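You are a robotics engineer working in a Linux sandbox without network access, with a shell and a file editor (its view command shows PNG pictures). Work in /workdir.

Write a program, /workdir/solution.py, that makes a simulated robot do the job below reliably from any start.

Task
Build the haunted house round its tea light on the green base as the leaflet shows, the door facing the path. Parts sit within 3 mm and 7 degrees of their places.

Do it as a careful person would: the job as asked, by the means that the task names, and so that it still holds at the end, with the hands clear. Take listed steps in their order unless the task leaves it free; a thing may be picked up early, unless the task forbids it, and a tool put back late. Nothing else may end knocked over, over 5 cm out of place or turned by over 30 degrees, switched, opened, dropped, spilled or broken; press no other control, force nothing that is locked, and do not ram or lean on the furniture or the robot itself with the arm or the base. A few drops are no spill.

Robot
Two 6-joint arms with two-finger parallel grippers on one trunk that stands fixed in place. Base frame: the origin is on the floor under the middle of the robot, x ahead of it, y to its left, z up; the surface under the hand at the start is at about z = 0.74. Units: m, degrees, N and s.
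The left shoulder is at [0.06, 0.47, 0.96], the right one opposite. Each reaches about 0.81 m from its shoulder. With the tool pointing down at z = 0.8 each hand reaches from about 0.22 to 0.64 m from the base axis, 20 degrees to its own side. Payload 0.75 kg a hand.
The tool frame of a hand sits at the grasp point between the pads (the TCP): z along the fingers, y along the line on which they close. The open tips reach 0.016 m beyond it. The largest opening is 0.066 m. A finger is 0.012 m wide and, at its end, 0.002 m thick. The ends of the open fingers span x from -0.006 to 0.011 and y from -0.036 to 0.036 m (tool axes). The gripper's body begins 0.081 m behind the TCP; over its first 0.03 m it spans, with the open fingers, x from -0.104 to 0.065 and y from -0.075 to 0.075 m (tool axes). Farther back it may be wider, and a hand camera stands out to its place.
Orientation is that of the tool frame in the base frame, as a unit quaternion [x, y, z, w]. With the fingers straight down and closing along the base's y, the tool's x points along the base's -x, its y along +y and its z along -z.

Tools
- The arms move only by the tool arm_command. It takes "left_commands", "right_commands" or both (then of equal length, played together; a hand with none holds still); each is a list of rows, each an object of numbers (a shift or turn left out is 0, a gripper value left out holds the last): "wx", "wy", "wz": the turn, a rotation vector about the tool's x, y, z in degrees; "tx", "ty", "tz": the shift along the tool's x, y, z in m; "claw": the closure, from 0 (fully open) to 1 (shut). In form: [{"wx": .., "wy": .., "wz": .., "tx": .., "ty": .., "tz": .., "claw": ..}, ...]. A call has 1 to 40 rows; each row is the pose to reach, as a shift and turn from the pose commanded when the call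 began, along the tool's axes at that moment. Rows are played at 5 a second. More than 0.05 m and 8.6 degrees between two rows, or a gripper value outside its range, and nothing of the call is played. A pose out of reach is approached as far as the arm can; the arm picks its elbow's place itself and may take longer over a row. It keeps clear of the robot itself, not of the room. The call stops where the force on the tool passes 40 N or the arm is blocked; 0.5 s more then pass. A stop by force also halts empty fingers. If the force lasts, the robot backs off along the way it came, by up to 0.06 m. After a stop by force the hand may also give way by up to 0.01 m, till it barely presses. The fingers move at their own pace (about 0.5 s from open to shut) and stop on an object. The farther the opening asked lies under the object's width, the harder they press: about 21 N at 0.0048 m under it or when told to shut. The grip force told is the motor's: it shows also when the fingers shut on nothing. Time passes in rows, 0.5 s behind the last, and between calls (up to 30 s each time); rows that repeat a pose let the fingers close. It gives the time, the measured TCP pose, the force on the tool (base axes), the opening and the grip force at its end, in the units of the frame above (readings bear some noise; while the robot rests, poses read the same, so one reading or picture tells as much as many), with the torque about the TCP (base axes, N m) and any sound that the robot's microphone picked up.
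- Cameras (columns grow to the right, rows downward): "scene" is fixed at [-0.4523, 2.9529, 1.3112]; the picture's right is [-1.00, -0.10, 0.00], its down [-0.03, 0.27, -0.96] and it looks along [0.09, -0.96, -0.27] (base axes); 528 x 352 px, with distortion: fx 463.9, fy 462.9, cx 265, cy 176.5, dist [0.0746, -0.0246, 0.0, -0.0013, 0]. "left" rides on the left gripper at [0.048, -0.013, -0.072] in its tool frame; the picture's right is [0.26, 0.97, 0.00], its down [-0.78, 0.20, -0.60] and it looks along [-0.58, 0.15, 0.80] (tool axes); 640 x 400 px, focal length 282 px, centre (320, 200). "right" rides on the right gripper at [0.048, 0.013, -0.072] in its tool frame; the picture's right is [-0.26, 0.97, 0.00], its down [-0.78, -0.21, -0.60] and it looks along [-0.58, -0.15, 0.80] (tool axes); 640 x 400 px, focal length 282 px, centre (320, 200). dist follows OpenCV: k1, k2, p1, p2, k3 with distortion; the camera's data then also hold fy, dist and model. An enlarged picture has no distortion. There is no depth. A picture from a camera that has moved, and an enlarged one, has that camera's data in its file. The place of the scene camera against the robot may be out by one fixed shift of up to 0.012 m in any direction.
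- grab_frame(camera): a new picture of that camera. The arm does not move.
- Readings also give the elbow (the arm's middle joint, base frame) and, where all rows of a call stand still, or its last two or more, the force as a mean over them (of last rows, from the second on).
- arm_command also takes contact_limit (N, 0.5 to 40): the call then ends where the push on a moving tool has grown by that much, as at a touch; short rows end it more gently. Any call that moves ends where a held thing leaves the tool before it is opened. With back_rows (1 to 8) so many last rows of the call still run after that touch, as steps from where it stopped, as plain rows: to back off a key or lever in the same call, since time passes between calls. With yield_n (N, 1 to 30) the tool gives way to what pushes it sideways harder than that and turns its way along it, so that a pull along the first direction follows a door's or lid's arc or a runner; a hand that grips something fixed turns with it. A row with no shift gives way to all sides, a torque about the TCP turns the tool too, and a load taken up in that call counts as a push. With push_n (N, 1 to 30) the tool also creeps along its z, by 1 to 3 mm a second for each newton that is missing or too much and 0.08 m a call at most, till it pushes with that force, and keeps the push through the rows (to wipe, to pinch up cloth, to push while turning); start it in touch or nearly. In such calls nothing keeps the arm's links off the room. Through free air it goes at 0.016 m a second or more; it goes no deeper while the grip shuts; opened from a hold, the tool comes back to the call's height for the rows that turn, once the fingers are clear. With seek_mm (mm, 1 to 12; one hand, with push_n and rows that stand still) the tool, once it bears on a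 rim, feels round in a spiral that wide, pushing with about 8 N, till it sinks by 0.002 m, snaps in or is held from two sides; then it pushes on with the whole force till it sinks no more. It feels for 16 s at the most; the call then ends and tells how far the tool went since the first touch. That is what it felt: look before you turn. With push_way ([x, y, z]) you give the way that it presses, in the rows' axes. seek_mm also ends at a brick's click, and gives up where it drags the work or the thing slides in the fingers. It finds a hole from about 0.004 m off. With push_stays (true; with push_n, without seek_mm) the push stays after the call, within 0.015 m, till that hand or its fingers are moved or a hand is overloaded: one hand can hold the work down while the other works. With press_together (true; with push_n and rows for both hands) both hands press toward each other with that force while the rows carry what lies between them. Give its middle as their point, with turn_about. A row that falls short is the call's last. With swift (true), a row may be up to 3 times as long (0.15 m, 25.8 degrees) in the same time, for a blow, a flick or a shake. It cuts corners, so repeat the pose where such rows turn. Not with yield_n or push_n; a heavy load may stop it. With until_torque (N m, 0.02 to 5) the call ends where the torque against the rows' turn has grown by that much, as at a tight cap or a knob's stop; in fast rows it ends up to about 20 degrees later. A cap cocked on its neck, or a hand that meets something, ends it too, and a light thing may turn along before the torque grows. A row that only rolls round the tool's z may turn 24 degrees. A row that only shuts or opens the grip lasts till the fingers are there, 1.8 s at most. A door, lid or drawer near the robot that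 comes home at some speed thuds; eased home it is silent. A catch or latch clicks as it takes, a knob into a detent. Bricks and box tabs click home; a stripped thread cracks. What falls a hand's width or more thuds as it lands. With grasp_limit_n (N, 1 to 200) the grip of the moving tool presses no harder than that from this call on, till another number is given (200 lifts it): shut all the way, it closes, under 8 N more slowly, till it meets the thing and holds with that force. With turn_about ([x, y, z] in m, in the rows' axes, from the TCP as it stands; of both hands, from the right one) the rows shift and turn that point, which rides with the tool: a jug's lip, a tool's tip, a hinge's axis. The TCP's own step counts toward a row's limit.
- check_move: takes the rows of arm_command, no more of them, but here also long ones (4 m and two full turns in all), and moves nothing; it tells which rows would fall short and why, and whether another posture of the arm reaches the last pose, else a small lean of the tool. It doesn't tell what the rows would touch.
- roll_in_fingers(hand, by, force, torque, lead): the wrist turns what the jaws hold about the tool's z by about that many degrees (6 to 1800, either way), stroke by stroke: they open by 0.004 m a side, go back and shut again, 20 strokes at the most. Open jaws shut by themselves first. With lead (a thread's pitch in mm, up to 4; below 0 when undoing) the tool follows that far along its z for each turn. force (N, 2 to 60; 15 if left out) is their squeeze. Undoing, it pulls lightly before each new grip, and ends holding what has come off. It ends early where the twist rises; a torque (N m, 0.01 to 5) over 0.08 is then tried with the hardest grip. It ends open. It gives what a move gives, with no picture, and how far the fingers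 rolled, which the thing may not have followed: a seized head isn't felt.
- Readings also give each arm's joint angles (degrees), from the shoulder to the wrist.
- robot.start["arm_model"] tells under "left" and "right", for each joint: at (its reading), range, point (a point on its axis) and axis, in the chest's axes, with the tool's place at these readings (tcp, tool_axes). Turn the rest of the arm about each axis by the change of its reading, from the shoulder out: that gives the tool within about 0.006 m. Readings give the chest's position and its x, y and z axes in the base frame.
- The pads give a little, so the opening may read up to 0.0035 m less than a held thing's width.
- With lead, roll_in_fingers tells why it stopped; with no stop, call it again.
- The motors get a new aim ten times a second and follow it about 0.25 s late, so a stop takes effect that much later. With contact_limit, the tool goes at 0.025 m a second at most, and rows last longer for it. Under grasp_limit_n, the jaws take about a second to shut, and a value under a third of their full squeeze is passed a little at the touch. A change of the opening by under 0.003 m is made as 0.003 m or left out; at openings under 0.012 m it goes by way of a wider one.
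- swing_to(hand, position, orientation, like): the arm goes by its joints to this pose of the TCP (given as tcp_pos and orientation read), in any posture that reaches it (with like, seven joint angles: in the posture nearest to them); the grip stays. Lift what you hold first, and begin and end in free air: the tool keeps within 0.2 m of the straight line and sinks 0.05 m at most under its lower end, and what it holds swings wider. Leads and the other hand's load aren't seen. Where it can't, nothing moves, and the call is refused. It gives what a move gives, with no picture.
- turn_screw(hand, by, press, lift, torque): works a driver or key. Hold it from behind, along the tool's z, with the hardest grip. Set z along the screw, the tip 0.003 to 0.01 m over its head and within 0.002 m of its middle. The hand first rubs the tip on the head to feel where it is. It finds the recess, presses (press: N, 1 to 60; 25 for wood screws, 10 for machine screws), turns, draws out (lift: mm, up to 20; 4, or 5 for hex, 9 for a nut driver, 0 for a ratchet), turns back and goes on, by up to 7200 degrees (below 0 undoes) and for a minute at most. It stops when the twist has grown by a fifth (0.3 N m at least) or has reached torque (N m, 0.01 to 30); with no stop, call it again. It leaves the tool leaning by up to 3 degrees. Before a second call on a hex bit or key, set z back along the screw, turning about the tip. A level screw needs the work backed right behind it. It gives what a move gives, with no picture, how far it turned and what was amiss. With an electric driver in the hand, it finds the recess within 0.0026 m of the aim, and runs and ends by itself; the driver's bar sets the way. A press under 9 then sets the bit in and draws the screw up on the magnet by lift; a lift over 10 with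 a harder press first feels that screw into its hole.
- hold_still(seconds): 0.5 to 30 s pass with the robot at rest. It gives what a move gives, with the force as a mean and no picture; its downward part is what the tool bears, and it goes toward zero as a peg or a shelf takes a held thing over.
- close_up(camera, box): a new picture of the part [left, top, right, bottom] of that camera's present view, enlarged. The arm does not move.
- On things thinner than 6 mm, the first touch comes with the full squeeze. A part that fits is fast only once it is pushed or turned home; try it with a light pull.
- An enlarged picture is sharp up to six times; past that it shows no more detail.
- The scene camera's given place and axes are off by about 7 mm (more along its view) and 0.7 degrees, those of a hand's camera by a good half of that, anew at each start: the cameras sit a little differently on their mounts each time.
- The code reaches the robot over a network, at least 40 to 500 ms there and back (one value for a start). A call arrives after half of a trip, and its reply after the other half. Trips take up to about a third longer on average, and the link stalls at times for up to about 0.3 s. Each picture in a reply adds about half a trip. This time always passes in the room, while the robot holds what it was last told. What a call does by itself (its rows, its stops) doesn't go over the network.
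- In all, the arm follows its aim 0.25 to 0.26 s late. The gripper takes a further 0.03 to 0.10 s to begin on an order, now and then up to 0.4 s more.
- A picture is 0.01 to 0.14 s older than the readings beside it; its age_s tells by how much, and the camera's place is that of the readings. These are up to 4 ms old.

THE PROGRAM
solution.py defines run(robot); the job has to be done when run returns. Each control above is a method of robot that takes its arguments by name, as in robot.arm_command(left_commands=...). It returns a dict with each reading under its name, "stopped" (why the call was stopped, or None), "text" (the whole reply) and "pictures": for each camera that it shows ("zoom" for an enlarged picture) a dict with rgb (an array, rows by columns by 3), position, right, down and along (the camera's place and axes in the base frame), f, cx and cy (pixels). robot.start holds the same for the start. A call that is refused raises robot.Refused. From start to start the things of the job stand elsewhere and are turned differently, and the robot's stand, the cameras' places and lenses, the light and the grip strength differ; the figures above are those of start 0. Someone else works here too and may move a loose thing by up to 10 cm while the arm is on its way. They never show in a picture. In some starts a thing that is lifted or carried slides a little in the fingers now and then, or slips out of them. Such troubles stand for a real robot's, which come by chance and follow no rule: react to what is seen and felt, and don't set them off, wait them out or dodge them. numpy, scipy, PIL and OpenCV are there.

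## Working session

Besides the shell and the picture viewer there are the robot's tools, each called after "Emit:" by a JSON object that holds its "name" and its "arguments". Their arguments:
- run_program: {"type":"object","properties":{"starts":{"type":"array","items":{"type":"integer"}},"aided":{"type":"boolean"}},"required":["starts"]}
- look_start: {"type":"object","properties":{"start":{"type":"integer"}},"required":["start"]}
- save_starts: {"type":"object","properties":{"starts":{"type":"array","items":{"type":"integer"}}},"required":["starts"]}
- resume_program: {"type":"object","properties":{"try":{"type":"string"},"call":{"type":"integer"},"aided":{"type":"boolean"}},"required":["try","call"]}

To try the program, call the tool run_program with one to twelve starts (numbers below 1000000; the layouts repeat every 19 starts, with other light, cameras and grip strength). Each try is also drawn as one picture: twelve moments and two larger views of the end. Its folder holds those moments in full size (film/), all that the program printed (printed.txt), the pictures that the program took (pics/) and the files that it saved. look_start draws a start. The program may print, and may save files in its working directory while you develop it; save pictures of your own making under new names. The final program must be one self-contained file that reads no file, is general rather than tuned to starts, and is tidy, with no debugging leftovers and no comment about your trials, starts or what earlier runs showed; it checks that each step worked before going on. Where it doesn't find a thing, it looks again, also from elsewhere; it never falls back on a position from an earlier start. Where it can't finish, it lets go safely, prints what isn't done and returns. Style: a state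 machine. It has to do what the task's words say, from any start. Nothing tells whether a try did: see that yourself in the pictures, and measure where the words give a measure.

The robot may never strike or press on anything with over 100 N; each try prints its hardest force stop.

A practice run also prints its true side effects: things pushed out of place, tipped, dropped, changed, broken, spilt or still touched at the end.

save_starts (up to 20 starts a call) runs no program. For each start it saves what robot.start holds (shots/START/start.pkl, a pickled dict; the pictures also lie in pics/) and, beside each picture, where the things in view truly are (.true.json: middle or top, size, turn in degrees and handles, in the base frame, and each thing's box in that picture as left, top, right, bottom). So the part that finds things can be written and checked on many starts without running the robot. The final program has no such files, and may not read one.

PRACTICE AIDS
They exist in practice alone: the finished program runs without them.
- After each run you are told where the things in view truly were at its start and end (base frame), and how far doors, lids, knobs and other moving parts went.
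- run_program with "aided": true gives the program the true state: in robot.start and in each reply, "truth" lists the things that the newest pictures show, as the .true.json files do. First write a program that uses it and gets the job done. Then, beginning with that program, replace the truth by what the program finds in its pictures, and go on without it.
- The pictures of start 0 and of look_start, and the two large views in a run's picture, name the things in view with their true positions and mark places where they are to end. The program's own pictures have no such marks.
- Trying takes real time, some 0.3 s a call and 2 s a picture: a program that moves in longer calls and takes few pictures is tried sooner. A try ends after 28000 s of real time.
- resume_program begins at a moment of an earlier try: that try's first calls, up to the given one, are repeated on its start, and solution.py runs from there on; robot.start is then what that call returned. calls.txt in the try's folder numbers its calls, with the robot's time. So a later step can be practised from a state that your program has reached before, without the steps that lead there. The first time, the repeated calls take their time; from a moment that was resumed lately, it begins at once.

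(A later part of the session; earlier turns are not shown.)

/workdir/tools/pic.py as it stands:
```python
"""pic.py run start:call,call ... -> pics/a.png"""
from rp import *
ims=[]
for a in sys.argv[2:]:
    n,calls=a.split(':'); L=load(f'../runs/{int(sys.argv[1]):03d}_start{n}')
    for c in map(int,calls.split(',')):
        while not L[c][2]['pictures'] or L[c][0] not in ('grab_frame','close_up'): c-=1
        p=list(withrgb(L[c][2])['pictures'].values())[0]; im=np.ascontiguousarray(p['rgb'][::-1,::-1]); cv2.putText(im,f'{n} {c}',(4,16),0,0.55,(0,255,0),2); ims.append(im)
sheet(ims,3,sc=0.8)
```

```bash
cd /workdir/runs; f=028_start117/trace.txt; n=$(grep -n "SETBACK" $f | head -1 | cut -d: -f1); sed -n "24,$((n-32))p" $f | grep -v "homed\|== grasp\|== choose\|== check\|holder\|== insert\|== release\|== carry" | cut -c1-420; cd ../tools; python pic.py 28 117:194,218,229,245,261,285,287,289,295
```

```text
  44 == search t=109 cpu=10
  44    cand leaflet [622 130 743] l1 s0.87 w15.9 t0.21 | [612 -653 742] l1 s0.70 w4.7 t0.15 | [625 171 741] l0 s0.62 w3.5 t0.10
  46    cand upper storey [535 272 740] l0 s0.84 w7.5 t0.97 | [648 -612 787] l122 s0.55 w-0.0 t0.06 | [305 -529 795] l180 s0.52 w-0.6 t0.68
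  46    cand roof [583 421 741] l0 s0.88 w9.7 t0.96 | [833 -425 776] l180 s0.55 w0.1 t0.27 | [158 -244 779] l90 s0.41 w-1.7 t0.93
  46    cand tea light [373 424 740] l0 s0.79 w2.6 t0.68 | [385 -382 765] l132 s0.76 w2.4 t0.04 | [416 564 764] l132 s0.52 w-0.3 t0.69
  47       match l0 s0.84 n91 w2.8 t0.60
  47       match l90 s0.58 n74 w0.2 t0.47
  47       match l132 s0.62 n72 w0.6 t0.34
  47    confirm tea light True [373.5 424.9 740.4] 10 l0
  47    cand chimney [496 31 741] l0 s0.85 w5.1 t0.97 | [286 -176 740] l0 s0.82 w4.2 t0.96 | [495 36 747] l86 s0.57 w0.3 t0.94
  49       match l0 s0.86 n90 w3.0 t0.90
  49       match l86 s0.53 n89 w-0.2 t0.77
  49       match l180 s0.53 n83 w-0.2 t0.55
  49    confirm chimney True [496.4 30.2 740.3] 37 l0
  49    cand chimney [286 -176 740] l0 s0.82 w4.2 t0.96 | [228 561 746] l86 s0.46 w-0.6 t0.91
  51       match l0 s0.92 n101 w3.8 t0.84
  51       match l85 s0.49 n99 w-0.6 t0.70
  51       match l180 s0.51 n88 w-0.4 t0.66
  51    confirm chimney True [286.2 -177.0 739.5] 10 l0
  51 == approach t=164 cpu=94 base left cost 0.00 tilt 0 w 55+5 at [329.5 124.7 740.0] 114 to [300.0 60.0 740.0]
  54    fit base: s0.99 n340 d[-0.1 -0.5 0.4][-0.0 0.0 0.0]
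  54    refit base True [330.0 124.8 740.4] 113.9 lean 0.1
  60 == drag t=208 cpu=94 width 54.7
  66    fit base: s0.99 n353 d[0.3 -0.2 0.1][0.0 -0.1 0.1]
  66    refit base True [302.0 61.6 740.1] 99.3 lean 0.1
  66 == approach t=217 cpu=95 tea light left cost 0.24 tilt 0 w 37+11 at [373.5 424.9 740.4] 10 to [282.3 58.4 754.1]
  68    fit tea light: s0.92 n87 d[-0.2 -0.5 -0.1][-0.1 -0.1 -2.3]
  68    refit tea light True [373.4 424.3 740.3] 7.2 lean 0.2
  77 == aim t=245 cpu=97 width 34.8
  79    fit tea light: s0.95 n128 d[0.2 0.1 0.3][0.1 -0.7 0.1]
  79    fit base: s0.98 n682 d[-0.0 0.1 0.3][-0.0 0.1 -0.1]
  90    lower e4 left 0.7 n10 [-0.7 -0.8 9.0]0.7 [-0.7 -0.7 5.4]1.3 [-0.0 -0.2 2.6]0.7 [0.6 -0.7 1.5]1.2 [0.4 -0.4 1.3]0.2 [0.6 -0.7 1.2]0.9 [0.7 -0.7 -0.2]1.6 [0.2 -0.1 -0.7]0.9 [-0.0 0.1 -1.2]0.7 [-0.3 0.6 -3.3]2.2
  95    fit base: s0.98 n711 d[0.2 0.3 0.1][-0.1 0.1 0.0]
  95    fit base: s0.77 n725 d[-0.0 0.0 0.1][-0.0 -0.0 0.0]
  95    fit tea light: s0.80 n102 d[0.7 -0.1 0.9][-0.6 -0.2 0.4]
  95    gauge 11
  95 == approach t=264 cpu=99 post right cost 0.09 tilt 30 w 16+11 at [501.8 -67.3 743.5] -95 to [311.6 99.8 744.1]
 107 == aim t=295 cpu=103 width 15.0
 109    fit post: s0.87 n277 d[0.7 -1.1 0.4][-1.2 -0.4 -0.2]
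 109    fit base: s0.99 n574 d[0.1 0.3 0.7][-0.0 -0.1 0.2]
 116    lower e10 left 0.2 n6 [-0.6 -1.5 3.7]0.8 [0.7 0.7 3.5]1.7 [0.1 -0.3 -0.7]1.3 [0.1 -0.6 -2.2]1.0 [-0.1 -0.6 -6.6]0.5 [-0.1 -0.6 -9.8]2.1
 121    fit base: s0.95 n806 d[-0.2 0.1 0.7][-0.1 -0.1 -0.0]
 121    fit base: s0.99 n511 d[-0.0 -0.0 0.7][-0.0 -0.1 -0.0]
 121    fit post: s0.90 n281 d[-0.1 0.1 0.2][0.1 -0.0 0.1]
 121    gauge 11
 121 == approach t=310 cpu=103 post right cost 0.02 tilt 10 w 16+11 at [495.0 -154.5 745.3] -95 to [240.1 88.0 744.6]
 134 == aim t=349 cpu=104 width 15.0
 136    fit post: s0.88 n217 d[-0.4 -0.7 0.4][0.1 0.1 -0.2]
 136    fit base: s0.95 n761 d[-0.4 -0.9 0.3][-0.2 -0.1 -0.1]
 148    lower e10 left 0.8 n11 [-0.5 0.8 6.1]1.5 [-0.9 -0.9 2.3]0.1 [-0.1 1.3 1.7]0.3 [-0.1 1.2 1.8]0.3 [-0.1 0.7 1.7]-1.3 [-0.0 0.9 1.5]1.9 [-0.1 0.7 1.3]0.9 [-0.2 -0.1 -1.5]0.6 [-0.4 -0.3 -2.5]1.0 [-0.1 -0.5 -8.9]0.2 [0.0 -0.1 -9.2]3.3
 153    fit base: s0.93 n959 d[0.1 -0.0 0.8][-0.2 -0.2 0.1]
 153    fit base: s0.95 n740 d[0.0 0.0 0.9][-0.2 -0.2 0.0]
 153    fit post: s0.86 n243 d[0.6 -0.5 0.4][-0.3 -0.4 0.8]
 153    gauge 11
 153 == approach t=368 cpu=105 post right cost 0.01 tilt 10 w 16+11 at [491.4 -200.0 744.3] -95 to [323.8 28.5 744.7]
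 165 == aim t=398 cpu=105 width 15.0
 167    fit post: s0.93 n220 d[-0.9 -0.7 -0.0][-0.2 0.5 0.0]
 167    fit base: s0.95 n904 d[-0.8 0.4 0.5][-0.2 0.0 -0.0]
 177    lower e10 left 0.3 n9 [0.4 0.3 8.1]1.6 [0.2 -0.2 2.4]1.1 [0.3 0.1 1.4]0.7 [0.5 0.5 1.0]0.5 [0.5 0.5 -0.6]1.3 [0.3 0.3 -1.3]1.0 [0.3 0.0 -2.1]1.6 [0.4 0.9 -5.1]2.0 [0.2 0.6 -9.7]4.3
 182    fit base: s0.93 n1223 d[0.1 -0.0 0.8][-0.2 0.1 0.1]
 182    fit base: s0.95 n1004 d[-0.0 0.0 0.8][-0.3 0.1 -0.1]
 182    fit post: s0.86 n242 d[0.4 -0.4 0.1][0.0 -0.1 0.1]
 182    gauge 11
 182 == approach t=416 cpu=106 post right cost 0.01 tilt 10 w 16+11 at [497.6 -112.9 744.3] -96 to [252.6 16.0 744.6]
 194 == aim t=444 cpu=106 width 15.2
 196    fit post: s0.95 n238 d[-1.2 -0.4 0.3][-0.2 1.0 -0.3]
 196    fit base: s0.95 n1004 d[0.1 0.2 0.5][-0.2 0.0 -0.1]
 206    lower e10 left 0.3 n9 [0.7 -0.4 6.7]1.7 [0.7 0.3 4.1]1.5 [0.7 0.7 2.0]1.7 [0.4 0.3 1.7]1.2 [0.4 -0.0 -0.5]0.9 [0.4 0.2 -1.7]0.9 [0.3 0.0 -2.6]1.5 [0.3 0.6 -6.5]1.4 [0.1 0.1 -9.7]1.2
 211    fit base: s0.94 n1174 d[0.1 0.1 0.5][-0.2 0.0 0.1]
 211    fit base: s0.95 n980 d[-0.1 -0.0 0.6][-0.2 0.0 -0.1]
 211    fit post: s0.89 n222 d[0.1 -0.2 0.1][-0.1 -0.1 0.1]
 211    gauge 11
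 211 == approach t=462 cpu=107 window wall left cost 0.00 tilt 0 w 5+11 at [355.1 320.3 743.8] -75 to [287.7 22.0 754.5]
 223 == aim t=494 cpu=109 width 3.8
 225    fit window wall: s0.83 n195 d[0.0 -0.3 0.7][-0.0 0.2 0.2]
 225    fit base: s0.92 n964 d[1.0 -0.4 0.5][-0.0 0.0 0.0]
 240    lower e66 left 0.3 n14 [0.8 -1.2 10.2]1.2 [0.4 -0.2 4.6]-2.0 [-0.5 -0.2 1.2]-0.6 [0.2 -1.1 0.7]0.5 [0.2 -0.7 0.7]-0.4 [0.3 -0.5 0.7]0.2 [-0.2 0.6 -1.2]0.4 [0.6 -0.3 -1.6]-0.2 [0.3 0.2 -3.2]0.9 [0.9 -0.9 -8.8]1.6 [0.4 0.6 -24.0]2.0 [0.3 0.6 -38.6]1.4 [0.3 0.1 -54.4]0.9 [-0.3 0.3 -65.7]2.4
 245    fit base: s0.89 n922 d[0.0 -0.1 0.2][0.1 0.1 -0.0]
 245    fit base: s0.66 n928 d[-0.0 0.1 0.1][0.2 0.2 -0.0]
```

View /workdir/pics/a.png

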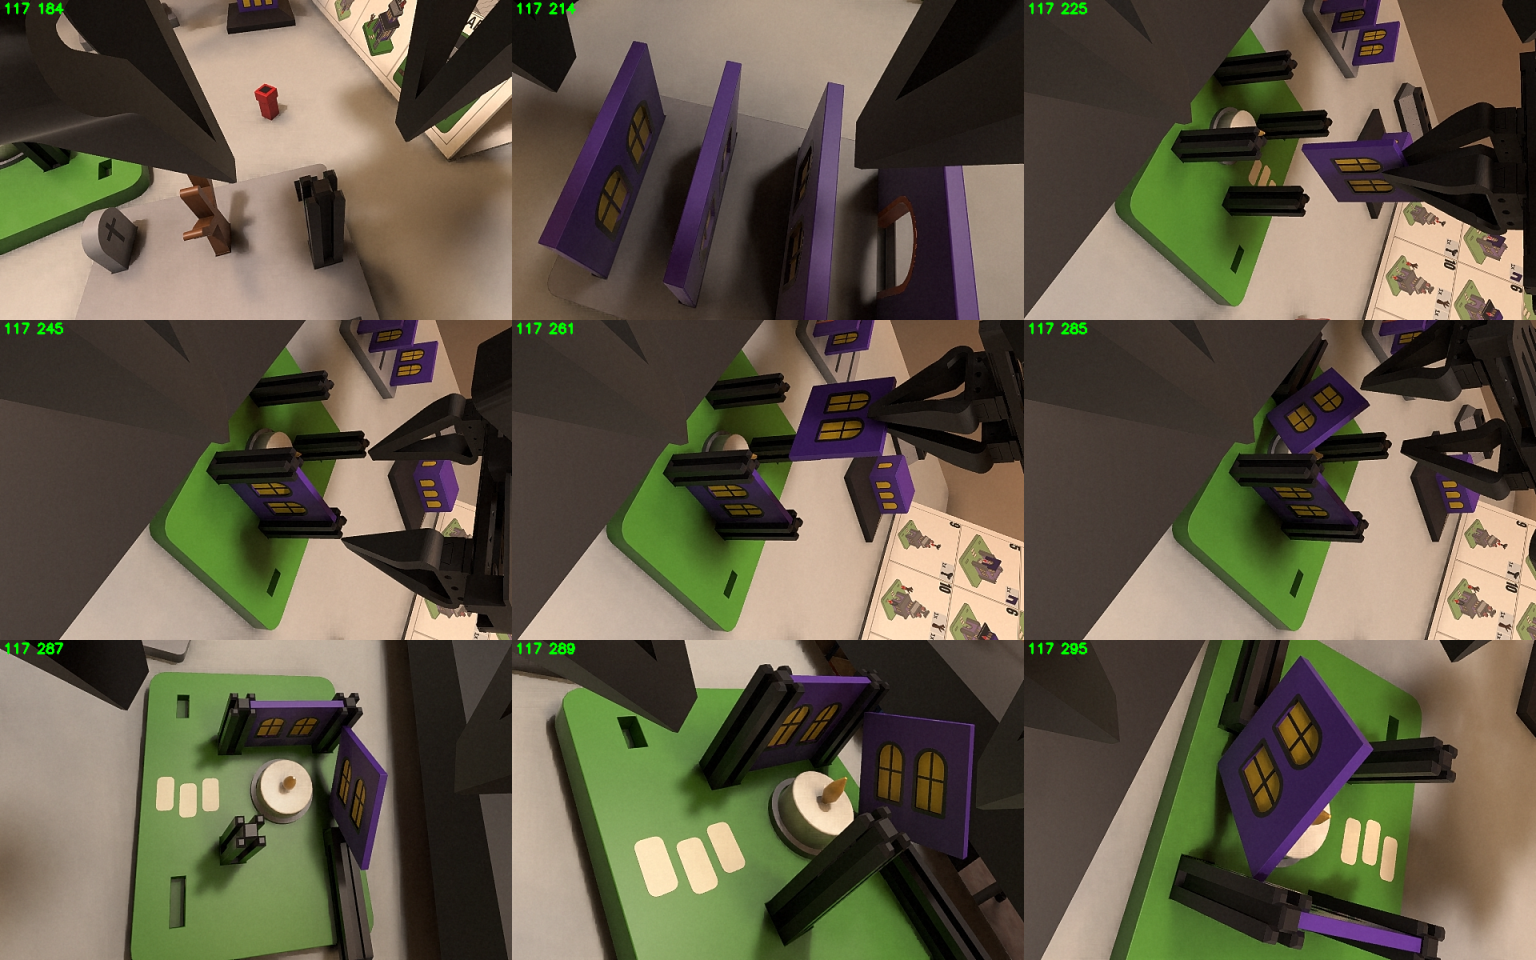

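```bash
cd /workdir/src; wc -l *.py; cat e_vis.py
```

```text
   131 a_geo.py
   146 b_shape.py
   150 c_body.py
   228 d_kit.py
   329 e_vis.py
   267 f_arm.py
   190 g_room.py
   531 h_plan.py
   276 i_scout.py
   329 j_build.py
    27 x_noise.py
    37 x_survey.py
   104 z_record.py
  2745 total
from d_kit import *
#---
# ---------------------------------------------------------------- pictures

# Hue (degrees), saturation and brightness of each colour, taking the table for white.
COLOURS = {'green': ((75, 130), (0.33, 1), (0.15, 9)), 'purple': ((240, 305), (0.24, 1), (0.1, 9)),
           'red': ((-15, 10), (0.33, 1), (0.2, 9)), 'brown': ((8, 35), (0.28, 1), (0.1, 0.7)),
           'orange': ((12, 60), (0.3, 1), (0.4, 9)), 'dark': ((-40, 320), (0, 0.5), (0, 0.45)),
           'grey': ((-40, 320), (0, 0.2), (0.3, 0.8)), 'cream': ((-40, 320), (0, 0.3), (1.1, 9)),
           'table': ((-40, 320), (0, 0.17), (0.62, 1.25))}
WORKTOP = np.array([[0.2, -0.56], [0.78, 0.56]])


class View:
    """What a hand camera sees from one pose of its tool."""

    def __init__(self, tool, mount, fingers):
        self.f, self.centre, self.size = FOCAL, np.array([319.5, 199.5]), np.array([640, 400])
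        self.fingers, self.blockers = fingers, []
        self.put(tool, mount)

    def put(self, tool, mount):
        self.tool, self.camera = tool, tool @ mount
        self.eye, self.inward = self.camera[:3, 3], inv(self.camera)

    def among(self, bodies):
        """The same view with these bodies in the way, too."""
        view = copy.copy(self)
        view.blockers = self.blockers + [(body.shape, body.pose) for body in bodies]
        return view

    def project(self, points):
        P = apply(self.inward, points)
        return P[..., :2] / np.maximum(P[..., 2:], 1e-3) * self.f + self.centre

    def onto(self, uv, height=TABLE):
        """Where the rays through these pixels come down to a height, or else end far off."""
        xy = (np.asarray(uv, float) - self.centre) / self.f
        rays = xy @ self.camera[:3, :2].T + self.camera[:3, 2]
        return self.eye + rays / np.maximum(rays[..., 2:] / (height - self.eye[2]), 0.5)

    def scale(self, point):
        """Pixels to the metre at this point."""
        return self.f / np.maximum(apply(self.inward, point)[..., 2], 0.02)

    def sees(self, points):
        uv = self.project(points)
        seen = ((uv >= 3) & (uv <= self.size - 4)).all(-1) & (apply(self.inward, points)[:, 2] > 0.02)
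        for shape, pose in [(self.fingers, self.tool)] + self.blockers:
            if seen.any():
                back = inv(pose)
                margin = MM if shape is self.fingers else 0.2 * MM
                seen[seen] = ~shape.hides(apply(back, self.eye), apply(back, points[seen]), margin)
        return seen

    def edge_points(self, shape, pose, spacing=6.0):
        """Points on the shape's visible edges (own frame), their normals in the picture,
        and whether they lie on its outline, where the normal points outward."""
        eye = apply(inv(pose), self.eye)
        a, b, n1, n2 = shape.edges.transpose(1, 0, 2)
        sight = unit(eye - (a + b) / 2)
        f1, f2 = (n1 * sight).sum(1), (n2 * sight).sum(1)
        outline = (f1 > 0) != (f2 > 0)
        shown = outline | (shape.marked & (np.minimum(f1, f2) > 0.1))
        run = self.project(apply(pose, b)) - self.project(apply(pose, a))
        due = np.where(shown & (norm(run) > 0.7), np.minimum(norm(run), 1500) / spacing, 0)
        count = np.diff(np.r_[0, np.cumsum(due)].round()).astype(int)
        k = np.repeat(np.arange(len(a)), count)
        s = (np.arange(len(k)) - np.repeat(np.cumsum(count) - count, count) + 0.5) / count[k]
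        points = a[k] + s[:, None] * (b - a)[k]
        seen = self.sees(apply(pose, points))
        seen[seen] = ~shape.hides(eye, points[seen], -0.3 * MM)
        k, points = k[seen], points[seen]
        normals = unit(run)[k][:, ::-1] * [1, -1]
        outward = self.project(apply(pose, points + 1e-4 * (n1 + n2)[k])) - self.project(apply(pose, points))
        normals[(outward * normals).sum(1) < 0] *= -1
        return points, normals, outline[k]

    def rates(self, pose, points, normals):
        """How fast these edge points move along their normals as the pose is twisted."""
        seen = self.inward @ pose
        P = apply(seen, points)
        grad = np.c_[normals, -(P[:, :2] * normals).sum(1) / P[:, 2]] * (self.f / P[:, 2:]) @ seen[:3, :3]
        return np.c_[grad, np.cross(points, grad)]

    def jitter(self, pose):
        """The covariance that the doubt about the camera's own pose lends to a pose seen by it."""
        lever = adjoint(inv(pose) @ self.camera)
        return lever @ spread(0.2, 0.05) @ lever.T


class Picture(View):
    def __init__(self, data, side, q, tool, mount, fingers, white):
        super().__init__(tool, mount, fingers)
        self.side, self.q = side, q
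        self.rgb = np.ascontiguousarray(np.asarray(data['rgb'])[..., :3])
        self.f, self.centre = float(data['f']), np.array([data['cx'], data['cy']], float) - 0.5
        self.size = np.array(self.rgb.shape[1::-1])
        self.smooth = cv2.GaussianBlur(self.rgb.astype(np.float32), (0, 0), 0.8)
        self.white = self.table_colour(white)
        self.hsv = cv2.cvtColor(cv2.GaussianBlur(self.smooth, (0, 0), 0.8) / self.white, cv2.COLOR_RGB2HSV)
        self.hsv[self.hsv[..., 0] > 320, 0] -= 360
        self.hsv[..., 2] /= self.shade()

    def pixels(self, step):
        return np.stack(np.meshgrid(*[np.arange(step // 2, n, step) for n in self.size]), -1)

    def colour_at(self, uv):
        return cv2.remap(self.smooth, uv.astype(np.float32), None, cv2.INTER_LINEAR, borderMode=cv2.BORDER_REPLICATE)

    def table_colour(self, earlier):
        uv = self.pixels(8)
        at = self.onto(uv)[..., :2]
        colours = self.colour_at(uv)[((at > WORKTOP[0]) & (at < WORKTOP[1])).all(-1)]
        ratios = colours / earlier
        pale = colours[(ratios.min(1) > 0.7 * ratios.max(1)) & (ratios.max(1) > 0.55)]
        return np.median(pale[pale.sum(1) >= np.median(pale.sum(1))], 0) if len(pale) > 200 else earlier

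    def shade(self):
        """How bright the table is round each pixel."""
        bright = self.hsv[4::8, 4::8, 2]
        pale = np.float32((self.hsv[4::8, 4::8, 1] < 0.17) & (bright > 0.55))
        weight, total = (cv2.GaussianBlur(image, (0, 0), self.f / 80) + 0.02 for image in (pale, pale * bright))
        return cv2.resize(total / weight, tuple(self.size))

    def mask(self, colours):
        return np.any([cv2.inRange(self.hsv, *np.array(COLOURS[name], float).T) for name in colours], 0)

    def shows(self, colours, uv):
        """Which of these pixels have one of the colours."""
        u, v = np.clip(uv.round().astype(int), 0, self.size - 1).T
        return self.mask(colours)[v, u]

    def hints(self, shape, colours, places):
        """The few among these places on the table where such a thing may stand, the likeliest first."""
        uv = self.pixels(4)
        free = self.sees(self.onto(uv).reshape(-1, 3)).reshape(uv.shape[:2]).astype(np.uint8)
        free = cv2.resize(cv2.erode(free, np.ones((3, 3))), tuple(self.size), interpolation=cv2.INTER_NEAREST)
        sums = np.dstack([cv2.integral(free), cv2.integral(free * self.mask(colours))])
        middles = places + UP * shape.middle[2]
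        at, half = self.project(middles), 0.6 * shape.radius * self.scale(middles)[:, None]

        def box(half):
            (a, b), (c, d) = np.clip([at - half, at + half], 0, self.size).round().astype(int).transpose(0, 2, 1)
            return sums[d, c] - sums[d, a] - sums[b, c] + sums[b, a]

        inner, ring = box(half), box(1.9 * half) - box(1.2 * half)
        score = inner[:, 1] / (inner[:, 0] + 1) - 1.5 * ring[:, 1] / (ring[:, 0] + 1)
        score[inner[:, 0] < 2.4 * half[:, 0] ** 2] = 0
        found = []
        while score.max() > 0.1 and len(found) < 3:
            found.append(places[score.argmax()])
            score[norm(places - found[-1]) < shape.radius] = 0
        return found

    def steps(self, uv, normals, reach):
        """The strongest steps of colour across each point: offsets (px) and strengths."""
        t = np.arange(-reach - 2, reach + 3.0)
        line = uv[:, None] + t[:, None] * normals[:, None]
        colour = sum(self.colour_at(line + k * normals[:, None, ::-1] * [1, -1]) for k in (-1.5, 0, 1.5)) / 3
        g = norm(colour[:, 2:] - colour[:, :-2]) / 2
        left, mid, right = g[:, :-2], g[:, 1:-1], g[:, 2:]
        peak = np.where((mid > left) & (mid >= right) & (mid > 1.5), mid, 0)
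        offset = t[2:-2] + 0.5 * (left - right) / np.minimum(left - 2 * mid + right, -1e-6)
        best = np.argsort(-peak, 1)[:, :4]
        return np.take_along_axis(offset, best, 1), np.take_along_axis(peak, best, 1)


class Trace:
    """A shape's edge points in one picture, each with the steps of colour near it."""

    def __init__(self, picture, shape, pose, reach):
        self.picture = picture
        self.spacing = np.clip(shape.radius * picture.scale(apply(pose, shape.middle)) / 12, 2, 6)
        self.points, self.normals, _ = picture.edge_points(shape, pose, self.spacing)
        if len(self.points):
            self.uv = picture.project(apply(pose, self.points))
            self.offsets, strengths = picture.steps(self.uv, self.normals, reach)
            self.trust = strengths / (strengths + 5) * np.sqrt(strengths / np.maximum(strengths[:, :1], 1e-6))

    def misfit(self, pose, scale):
        """How far each point lies from its likeliest step (px), and how much that counts."""
        moved = ((self.picture.project(apply(pose, self.points)) - self.uv) * self.normals).sum(1)
        errors = moved[:, None] - self.offsets
        weights = self.trust * np.clip(1 - (errors / scale) ** 2, 0, 1) ** 2
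        return errors[np.arange(len(errors)), weights.argmax(1)], weights.max(1)


class Fit:
    """A shape's pose in some pictures; it is expected near a pose that is good to `cov`."""

    def __init__(self, pictures, shape, pose, cov, expected=None):
        self.pictures, self.shape, self.pose, self.cov = pictures, shape, pose, cov
        self.expected, self.prior = pose if expected is None else expected, np.linalg.inv(cov)
        self.count = self.met = 0               # edge points looked for, and found

    @property
    def share(self):
        return self.met / (self.count + 4)

    @property
    def good(self):
        return self.share > 0.62 and self.count > 30

    @property
    def worth(self):
        return (self.met / (self.count + 4) - 0.55) * np.sqrt(self.count)

    def tint(self, colours):
        """How much of the shape's rim has these colours in the first picture."""
        picture = self.pictures[0]
        points, normals, outline = picture.edge_points(self.shape, self.pose, 3)
        inside = picture.project(apply(self.pose, points)) - 2.5 * normals
        return picture.shows(colours, inside[outline]).sum() / (outline.sum() + 1)


def fit_edges(fits, doubt):
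    """Moves the shapes, which may be off by `doubt`, till their edges lie on those of the
    pictures. All cameras but the first may give a little."""
    cameras = [picture.camera for picture in fits[0].pictures]
    drifts = np.zeros((len(cameras), 6))
    prior = block_diag(*[fit.prior for fit in fits], *[np.linalg.inv(spread(1, 0.15) * (1 if k else 1e-6))
                                                       for k in range(len(cameras))])
    first = int(np.clip(doubt * fits[0].pictures[0].scale(fits[0].pose[:3, 3]), 4, 24))

    def seen(i, k):
        return cameras[k] @ twist(drifts[k]) @ inv(cameras[k]) @ fits[i].pose

    for reach in sorted({first, (first + 4) // 2, (first + 12) // 4, 4, 3}, reverse=True):
        traces = [(i, k, Trace(picture, fit.shape, seen(i, k), reach))
                  for i, fit in enumerate(fits) for k, picture in enumerate(fit.pictures)]
        for scale in np.array([1.3, 1.0, 0.75, 0.55, 0.5]) * reach:
            H = prior.copy()
            g = prior @ np.r_[[untwist(inv(fit.expected) @ fit.pose) for fit in fits], drifts].ravel()
            tally = np.zeros((len(fits), 2), int)
            for i, k, trace in traces:
                if len(trace.points):
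                    pose = seen(i, k)
                    e, w = trace.misfit(pose, scale)
                    J = trace.picture.rates(pose, trace.points, trace.normals)
                    J = np.c_[J, J @ adjoint(inv(pose) @ cameras[k])]
                    weighted = J.T * w * trace.spacing / 1.5 / scale ** 2
                    used = np.r_[6 * i + np.arange(6), 6 * (len(fits) + k) + np.arange(6)]
                    H[np.ix_(used, used)] += weighted @ J
                    g[used] += weighted @ e
                    tally[i] += len(e), ((w > 0.08) & (np.abs(e) < 1.2)).sum()
            cov = np.linalg.inv(H)
            steps = -(cov @ g).reshape(-1, 6)
            drifts += steps[len(fits):]
            for i, fit in enumerate(fits):
                fit.pose, fit.cov = fit.pose @ twist(steps[i]), cov[6 * i:6 * i + 6, 6 * i:6 * i + 6]
                fit.count, fit.met = tally[i]
    return fits


def search(picture, shape, colours, poses, window, fineness=32):
    """Slides the shape on the level by up to `window` from each of these poses, which lie
    together, to where it suits the picture best. Returns the scores and the poses."""
    scores, poses = np.full(len(poses), -1.0), np.array(poses)
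    middle = apply(poses[0], shape.middle)
    scale = picture.scale(middle)
    cell = max(1.0, shape.radius * scale / fineness)
    n = int(np.ceil(window * scale / cell))
    half = int(1.6 * shape.radius * scale / cell) + 5
    corner = picture.project(middle) - (half + n) * cell
    if not np.all(np.abs(corner) < 3000):
        return scores, poses
    warp = np.c_[np.eye(2), -corner] / cell
    size = (2 * (half + n) + 1,) * 2
    small, tint = (cv2.warpAffine(cv2.GaussianBlur(image, (0, 0), 0.45 * cell), warp, size,
                                  borderMode=cv2.BORDER_REPLICATE)
                   for image in (picture.smooth, picture.mask(colours).astype(np.float32)))
    gy, gx = np.gradient(small, axis=(0, 1))
    across = np.array([norm(gx * np.cos(a) + gy * np.sin(a)) for a in np.arange(8) * np.pi / 8], np.float32)
    most = across.max(0) + 1e-6
    answers = [cv2.blur(cv2.dilate(a, np.ones((3, 3))), (3, 3)) for a in (across / most) ** 8 * most ** 2 / (most ** 2 + 25)]
    windows = sliding_window_view(np.array(answers + [tint]), (2 * n + 1,) * 2, (1, 2))

    def mean(layer, at):
        u, v = np.clip(at.round().astype(int) - n, 0, 2 * half).T
        return windows[layer, v, u].sum(0) / (len(at) + 6)

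    for k, pose in enumerate(poses):
        points, normals, outline = picture.edge_points(shape, pose, min(fineness / 12, 2.5) * cell)
        at = (picture.project(apply(pose, points)) - corner) / cell
        way = np.round(np.arctan2(normals[:, 1], normals[:, 0]) * 8 / np.pi).astype(int) % 8
        score = mean(way, at) + 0.4 * mean(8, (at - 1.5 * normals)[outline]) - 0.2 * mean(8, (at + 2 * normals)[outline])
        v, u = np.unravel_index(score.argmax(), score.shape)
        here = apply(pose, shape.middle)
        scores[k] = score.max()
        pose[:3, 3] += picture.onto(picture.project(here) + (np.array([u, v]) - n) * cell, here[2]) - here
    return scores, poses


def find(picture, shape, colours, poses, window, doubts):
    """The best fit that a search from these poses leads to; `doubts` as for level_spread."""
    scores, poses = search(picture, shape, colours, poses, window)
    return max((fit_edges([Fit([picture], shape, pose, level_spread(pose, *doubts))], shape.radius / 10)[0]
                for pose in poses[np.argsort(-scores)[:4]]), key=lambda fit: fit.worth)


def search_both(pictures, shape, colours, poses, window, fineness):
    """The poses, each put where the searches in two pictures agree, the best first."""
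    scores, found = zip(*[search(picture, shape, colours, poses, window, fineness) for picture in pictures])
    middles = apply(np.array(found), shape.middle[None])[..., 0, :]
    rays = unit(middles - [[picture.eye] for picture in pictures])
    across = np.eye(3) * 1.001 - rays[..., None] * rays[..., None, :]
    meeting = np.linalg.solve(across.sum(0), (across @ middles[..., None]).sum(0))[..., 0]
    apart = norm(np.cross(rays, meeting - middles)).sum(0) / shape.radius
    return (shift(meeting - middles[0]) @ found[0])[np.argsort(apart - np.sum(scores, 0))]


def tumble(pictures, shape, colours, near):
    """Fits, in two pictures, of a shape that lies near this pose at whatever slant."""
    chance, middle, fits = np.random.default_rng(0), shift(shape.middle), []

    def turned(pose, quaternions):
        return np.r_[[pose], pose @ middle @ frame(Rotation.from_quat(quaternions).as_matrix()) @ inv(middle)]

    def jostled(pose, turn, count):
        return turned(pose, np.c_[chance.normal(0, turn * DEG / 2, (count, 3)), np.ones(count)])

    for poses, tries in ((jostled(near, 15, 80), 3), (turned(near, chance.normal(size=(700, 4))), 8)):
        for pose in search_both(pictures, shape, colours, poses, 0.03, 12)[:tries]:
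            for fineness, turn in ((16, 10), (24, 5), (32, 2.5)):
                pose = search_both(pictures, shape, colours, jostled(pose, turn, 24), shape.radius / 4, fineness)[0]
            fits += fit_edges([Fit(pictures, shape, pose, spread(5, 8))], shape.radius / 10)
    flipped = turned(max(fits, key=lambda fit: fit.worth).pose, np.eye(4)[:3])[1:]
    return fits + [fit_edges([Fit(pictures, shape, pose, spread(5, 8))], shape.radius / 10)[0] for pose in flipped]
```

```bash
cd /workdir/src; cat i_scout.py
```

```text
from h_plan import *
#---
# ---------------------------------------------------------------- finding things

class Scout:
    """Finds the things and keeps the room's knowledge of them true."""

    SURE = 5.5                                  # the worth of a fit that needs no closer look

    def __init__(self, room, planner):
        self.room, self.planner = room, planner
        self.refuted = []

    def look(self, arm, points=None, border=0.0):
        return arm.picture(points, border).among([self.room.other(arm), self.room.deck])

    def fit(self, things, pictures, covs, doubt):
        """Fits these things together, each with what it bears without much play."""
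        room, fits = self.room, []
        apart = things + [part for part in room.things if part.kind is not POST and part not in room.spare(part.kind)]
        for thing, cov in zip(things, covs):
            views = [picture.among(room.solids(room.stack(thing, apart))) for picture in pictures]
            pose = levelled(thing.pose) if thing.kind in PLATES else thing.pose
            fits.append(Fit(views, room.whole(thing, apart)[0], pose, cov))
        return fit_edges(fits, doubt)

    def refit(self, thing, picture):
        """Corrects the pose of a thing that stands about where it is thought to; tells if it does."""
        fit = self.limbered(thing, *self.fit([thing], [picture], [level_spread(thing.pose, 4, 4, 0.7, 0.4)], 3 * MM))
        if not fit.good:
            poses = shift(thing.pose[:3, 3]) @ frame(rz(np.radians(np.arange(-45, 46, 7.5))) @ thing.pose[:3, :3])
            view = picture.among(self.room.solids(self.room.stack(thing)))
            fit = self.limbered(thing, find(view, *self.room.whole(thing), poses, 0.02, (10, 10, 0.7, 0.4)))
        if fit.good:
            thing.put(fit.pose)
        return fit.good

    def recheck(self, thing, arm):
        """Looks by this arm, and if need be from elsewhere, whether a thing stands about where
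        it is thought to; if not, it is lost."""
        if not self.refit(thing, self.look(arm, thing.points(), 0.03)):
            if not self.refit(thing, self.close_look(thing.points(), self.room.stack(thing), [arm.view().eye])):
                thing.lose()
        return not thing.lost

    def limbered(self, holder, fit):
        """The fit of a holder, made again after finding how the parts lean in its slots."""
        room = self.room
        parts = [part for part in room.stack(holder) if part.parent is holder and part.seat in room.slots]
        if not parts or fit.share < 0.45:
            return fit
        for part in parts:
            views = [picture.among([Body(room.whole(holder, [part])[0], fit.pose, 0)]) for picture in fit.pictures]
            poses = fit.pose @ part.seat.spot @ frame(rx(np.radians([0, -6, 6])))
            fits = [fit_edges([Fit(views, part.shape, pose, spread((0.7, 0.5, 0.5), (2, 0.7, 0.7)))], 2 * MM)[0] for pose in poses]
            best = max(fits, key=lambda each: each.worth + 0.5 * (each is fits[0]))
            if best.good:
                part.place = inv(fit.pose) @ best.pose
        return fit_edges([Fit(fit.pictures, room.whole(holder)[0], fit.pose, level_spread(fit.pose, 1, 1, 0.7, 0.4))], 2 * MM)[0]

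    # ---- lost things

    def match(self, picture, thing, at, rests, window, doubts=(30, 10, 1, 0.5)):
        """The best fit of a thing that lies near this point in one of these ways."""
        kind, (shape, colours) = thing.kind, self.room.whole(thing)
        yaws = np.radians(np.arange(-120, -59, 10) if kind is LEAFLET else np.arange(0, 360, 12))
        poses = [frame(rz(yaw), at) @ rest for rest in rests
                 for yaw in yaws[:len(yaws) if lean_of(rest) > DEG else len(yaws) // len(kind.turns) + 1]]
        return find(picture, shape, colours, poses, window, doubts)

    def refutals(self, thing, pose):
        """The eye points from which the thing has been looked for there in vain."""
        return [eye for kind, at, eye in self.refuted if kind is thing.kind and norm(at - apply(pose, kind.shape.middle)) < 0.03]

    def candidates(self, thing, pictures):
        """Fits of a lost thing in wide pictures; the best, and the nearest to where it was, come first."""
        room, (shape, colours), found = self.room, self.room.whole(thing), []
        views, places = [picture.among(room.solids()) for picture in pictures], room.places()
        solids = [other for other in room.solids() if other.kind not in PLATES or other.kind.colours[0] in colours]
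        fits = [self.match(view, thing, at, thing.kind.rests, 0.5 * shape.radius)
                for picture, view in zip(pictures, views) for at in picture.among(solids).hints(shape, colours, places)]
        if thing.place is not None:
            tops = [apply(plate.pose, 14 * MM * UP) for plate in solids if plate.kind in PLATES and norm((plate.pose - thing.pose)[:2, 3]) < 0.2]
            fits += [self.match(view, thing, top, [rest], 0.08) for view in views for top in tops if view.sees(top[None])[0]
                     for rest in thing.kind.rests]

        def rank(fit):
            return (0 if thing.place is None else 10 * norm((fit.pose - thing.pose)[:2, 3])) - fit.worth

        for fit in sorted(fits, key=rank):
            new = all(norm(apply(other.pose, shape.middle) - apply(fit.pose, shape.middle)) > 0.015 for other in found)
            if len(found) < 5 and new and len(self.refutals(thing, fit.pose)) < 2:
                views.sort(key=lambda view: view is not fit.pictures[0])
                found += fit_edges([Fit(list(views), shape, fit.pose, level_spread(fit.pose, 5, 5, 1, 0.5))], 3 * MM)
        return sorted(found, key=rank)

    def close_look(self, points, without, used=()):
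        """An enlarged picture of these points by the arm that is best placed for it."""
        options = [(*self.planner.lookout(arm, points, (0.22, 0.32, 0.42), without, None, used), arm)
                   for arm in self.room.arms if not arm.load]
        _, posture, arm = max(options, key=lambda option: option[0])
        if posture is not None:
            self.planner.go(arm, posture)
        return self.look(arm, points, 0.025)

    def confirm(self, thing, pose):
        """Looks closely whether a lost thing lies near this pose, and how."""
        room, kind, (shape, colours) = self.room, thing.kind, self.room.whole(thing)
        middle, used = apply(pose, kind.shape.middle), self.refutals(thing, pose)
        points, ground = Thing(kind, pose).points(), np.r_[middle[:2], apply(pose, shape.corners)[:, 2].min()]
        views = [self.close_look(points, [], used).among(room.solids())]
        fits = [self.match(views[0], thing, ground, [rest], 0.03) for rest in kind.rests]
        fit = self.limbered(thing, max(fits, key=lambda fit: fit.worth + 0.3 * (fit is fits[0])))
        if fit.share < 0.8 and max(fit.tint(colours) for fit in fits) > 0.3:
            views.append(self.close_look(points, [], used + [views[0].eye]).among(room.solids()))
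            lying = [fit_edges([Fit(views, shape, fit.pose, level_spread(fit.pose, 5, 5, 1, 0.5))], 3 * MM)[0] for fit in fits]
            leaning = tumble(views, shape, colours, pose) if len(kind.rests) > 1 else []
            leaning = [fit for fit in leaning if apply(fit.pose, shape.corners)[:, 2].min() > TABLE - 3 * MM]
            fit = max(lying + leaning, key=lambda fit: fit.worth + 0.4 * (fit in lying) - 9 * (fit.tint(colours) < 0.4))
        if fit.good and fit.worth > 1.5 and fit.tint(colours) >= 0.4:
            thing.put(fit.pose)
        else:
            self.refuted.append((kind, middle, views[0].eye))

    def try_seats(self, thing):
        """Looks whether a lost part sits in an empty seat near which it was last, or lies on that."""
        room, last = self.room, thing.pose
        for seat in room.empty(room.slots) + sum(room.steps_left()[:1], []):
            near = norm((seat.pose - last)[:2, 3]) < 0.025
            if thing.lost and near and seat.kind is thing.kind and not seat.support.root.lost:
                thing.settle(seat)
                (seen, _, sits), = self.gauge([thing], [self.close_look(thing.points(), [thing])])
                if not (seen and sits):
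                    thing.lose()
                    self.confirm(thing, raised(seat.pose, min(seat.entry, 10 * MM)))

    def seek(self, thing, pictures):
        """Looks for a lost thing in these pictures, and then closely at what resembles it."""
        for fit in self.candidates(thing, pictures)[:2]:
            if thing.lost and fit.worth > self.SURE:
                thing.put(fit.pose)
            elif thing.lost and fit.worth > -2 and fit.tint(self.room.whole(thing)[1]) > 0.3:
                self.confirm(thing, fit.pose)
        if thing.kind is WALL_RACK and not thing.lost:
            self.find_door(thing)

    def find_door(self, holder):
        """Makes sure, by looks at the walls' faces, at which end of their holder the door wall stands."""
        room, stack, pictures = self.room, self.room.stack(holder), []
        points, edge_on = np.vstack([thing.points(12) for thing in stack]), apply(holder.pose, grid((-0.2, 0, 0.2), [0], [0.22]))
        for _ in range(3):
            pictures.append(self.close_look(points, stack, [*edge_on, *(picture.eye for picture in pictures)]))
            fits = []
            for turn in (0, np.pi):
                with room.supposing():
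                    holder.put(holder.pose @ frame(rz(turn)))
                    fits.append(self.limbered(holder, *self.fit([holder], pictures, [level_spread(holder.pose, 4, 4, 0.7, 0.4)], 4 * MM)))
            if abs(fits[0].worth - fits[1].worth) > 2:
                break
        holder.put(max(fits, key=lambda fit: fit.worth).pose)

    def sweep(self, pictures, near=()):
        """Yields wide pictures: these, or else such as the arms can take at once, and then ever
        new ones of the places that have been seen least, above all near these points."""
        room, used = self.room, []
        arms, places = [arm for arm in room.arms if not arm.load], room.places()[::11] + 0.012 * UP
        places = places[room.gaps(places[:, None], np.zeros(1), room.solids(), False) > 0]
        wanted = np.ones(len(places)) + sum(30 * np.exp(-(norm((places - point)[:, :2]) / 0.15) ** 2) for point in near)
        close, pictures = cdist(places, places) < 0.08, pictures or [self.look(arm) for arm in arms]
        for _ in range(14):
            yield pictures
            for picture in pictures:
                wanted[picture.among(room.solids()).sees(places) & (norm(places - picture.eye) < 0.5)] *= 0.3
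            patch, pictures = np.flatnonzero(close[(close @ wanted).argmax()]), []
            for arm in arms:
                merit, posture = self.planner.lookout(arm, places[patch[np.argsort(-wanted[patch])[:30]]], (0.22, 0.3, 0.4), used=used)
                if merit > 0:
                    self.planner.go(arm, posture)
                    pictures.append(self.look(arm))
                    used = used[-5:] + [pictures[-1].eye]
            wanted[patch] *= 0.3

    # ---- calibration

    def study(self, calibration, picture):
        """Adds the base as this picture shows it to the calibration; tells whether it agrees."""
        base = self.room.base
        poses = base.pose @ frame(rz(np.radians([0, -4, 4, -8, 8])))
        fit = find(picture, BASE.shape, BASE.colours, poses, 0.04, (20, 4, 20, 4))
        agrees = fit.share > 0.78 and fit.count > 100 and calibration.add(picture, fit)
        if agrees:
            base.put(calibration.base)
        return agrees

    def calibrate(self, calibration, arm):
        """Views the base from the postures that tell the most about the arm's errors."""
        room, used, wanted = self.room, [], 5
        while wanted and len(used) < 9:
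            corners = apply(room.base.pose, BASE.shape.corners)
            postures = arm.chain.lookouts(corners.mean(0), (0.27, 0.33, 0.4, 0.48), (40, 52, 64, 78))
            postures = [q for q in postures[room.clearance(arm, postures) > 0.05]
                        if not DECK.shape.hides(arm.view(q).eye, corners, 5 * MM).any()]
            posture = max(postures, key=lambda q: calibration.worth(arm.side, q) - 0.5 * np.abs(q - arm.q).max()
                          - 9 * any(np.abs(q - other).max() < 25 * DEG for other in used))
            used.append(posture)
            self.planner.go(arm, posture)
            wanted -= self.study(calibration, self.look(arm, corners, 0.03))
        self.planner.go(arm, aside(arm))
        return wanted == 0

    # ---- parts in the hand and in the house

    def sight(self, arm, support):
        """Measures what the arm holds, together with a support if given; tells whether each was seen."""
        thing = arm.load
        things = [thing] + [support] * bool(support)
        points = np.vstack([each.points() for each in things])
        pictures = [self.look(arm), self.look(self.room.other(arm), points, 0.012)]
        pad = adjoint(inv(thing.place) @ shift(PAD))
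        covs = [pad @ spread((2, 0.7, 2), (0.8, 3, 0.8)) @ pad.T] + [level_spread(each.pose, 3, 2, 0.7, 0.4) for each in things[1:]]
        fits = self.fit(things, pictures, covs, 2.5 * MM)
        if fits[0].share < 0.75:
            slid = self.slid(fits[0], arm.pose @ shift(PAD), covs[0])
            thing.put(slid.pose if slid.good else thing.pose, arm)
        if support and not fits[1].good:
            self.refit(support.root, pictures[1])
        if min(fit.share for fit in fits) < 0.75:
            fits = self.fit(things, pictures, covs, 2 * MM)
        for each, fit in zip(things, fits):
            if fit.good:
                each.correct(fit.pose)
        return fits[0].good, fits[-1].good or not support

    def slid(self, fit, pad, cov):
        """The best fit of a held part that may have slid and turned between the pads."""
        best = fit
        for x, z, turn in np.r_[grid((0, -4, 4), (0, 4, 9), (0, -9, 9, -20, 20)), grid([0], (0, 6), range(-96, 97, 8))]:
            pose = pad @ frame(ry(turn * DEG), (x * MM, 0, z * MM)) @ inv(pad) @ fit.expected
            if best.share < 0.8:
                best = max(best, *fit_edges([Fit(fit.pictures, fit.shape, pose, cov)], 3 * MM), key=lambda fit: fit.worth)
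        return best

    def gauge(self, parts, pictures):
        """For each of these seated parts: whether it is seen, its pose, and whether it sits well."""
        supports = list(dict.fromkeys(part.parent for part in parts))
        for support in supports:
            fit, = self.fit([support], pictures, [level_spread(support.pose, 3, 2, 0.7, 0.4)], 4 * MM)
            if fit.good:
                support.correct(fit.pose)
            else:
                self.refit(support.root, pictures[-1])
        things = list(dict.fromkeys(supports + parts))
        covs = [spread(3, 3) if thing in parts else level_spread(thing.pose, 3, 2, 0.7, 0.4) for thing in things]
        fits = dict(zip(things, self.fit(things, pictures, covs, 2.5 * MM)))
        found = []
        for part in parts:
            fit, below = fits[part], fits[part.parent]
            middle = shift(part.shape.middle)
            off = untwist(inv((below if below.good else part.parent).pose @ part.seat.spot @ middle) @ fit.pose @ middle)
            found.append((fit.good, fit.pose, norm(off[:3]) < 2.5 * MM and norm(off[3:]) < 6 * DEG))
        return found

    def verify(self, part, pictures):
        """Whether a part sits well, by these pictures and more if need be; if not, notes what has become of it."""
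        points = np.r_[part.points(), part.parent.points()]
        for more in (2, 1, 0):
            (seen, pose, sits), = self.gauge([part], pictures)
            if seen and sits:
                return True
            if more:
                pictures = pictures + [self.close_look(points, [part], [picture.eye for picture in pictures])]
        if seen:
            part.put(pose)
        else:
            part.lose()
        return False
```

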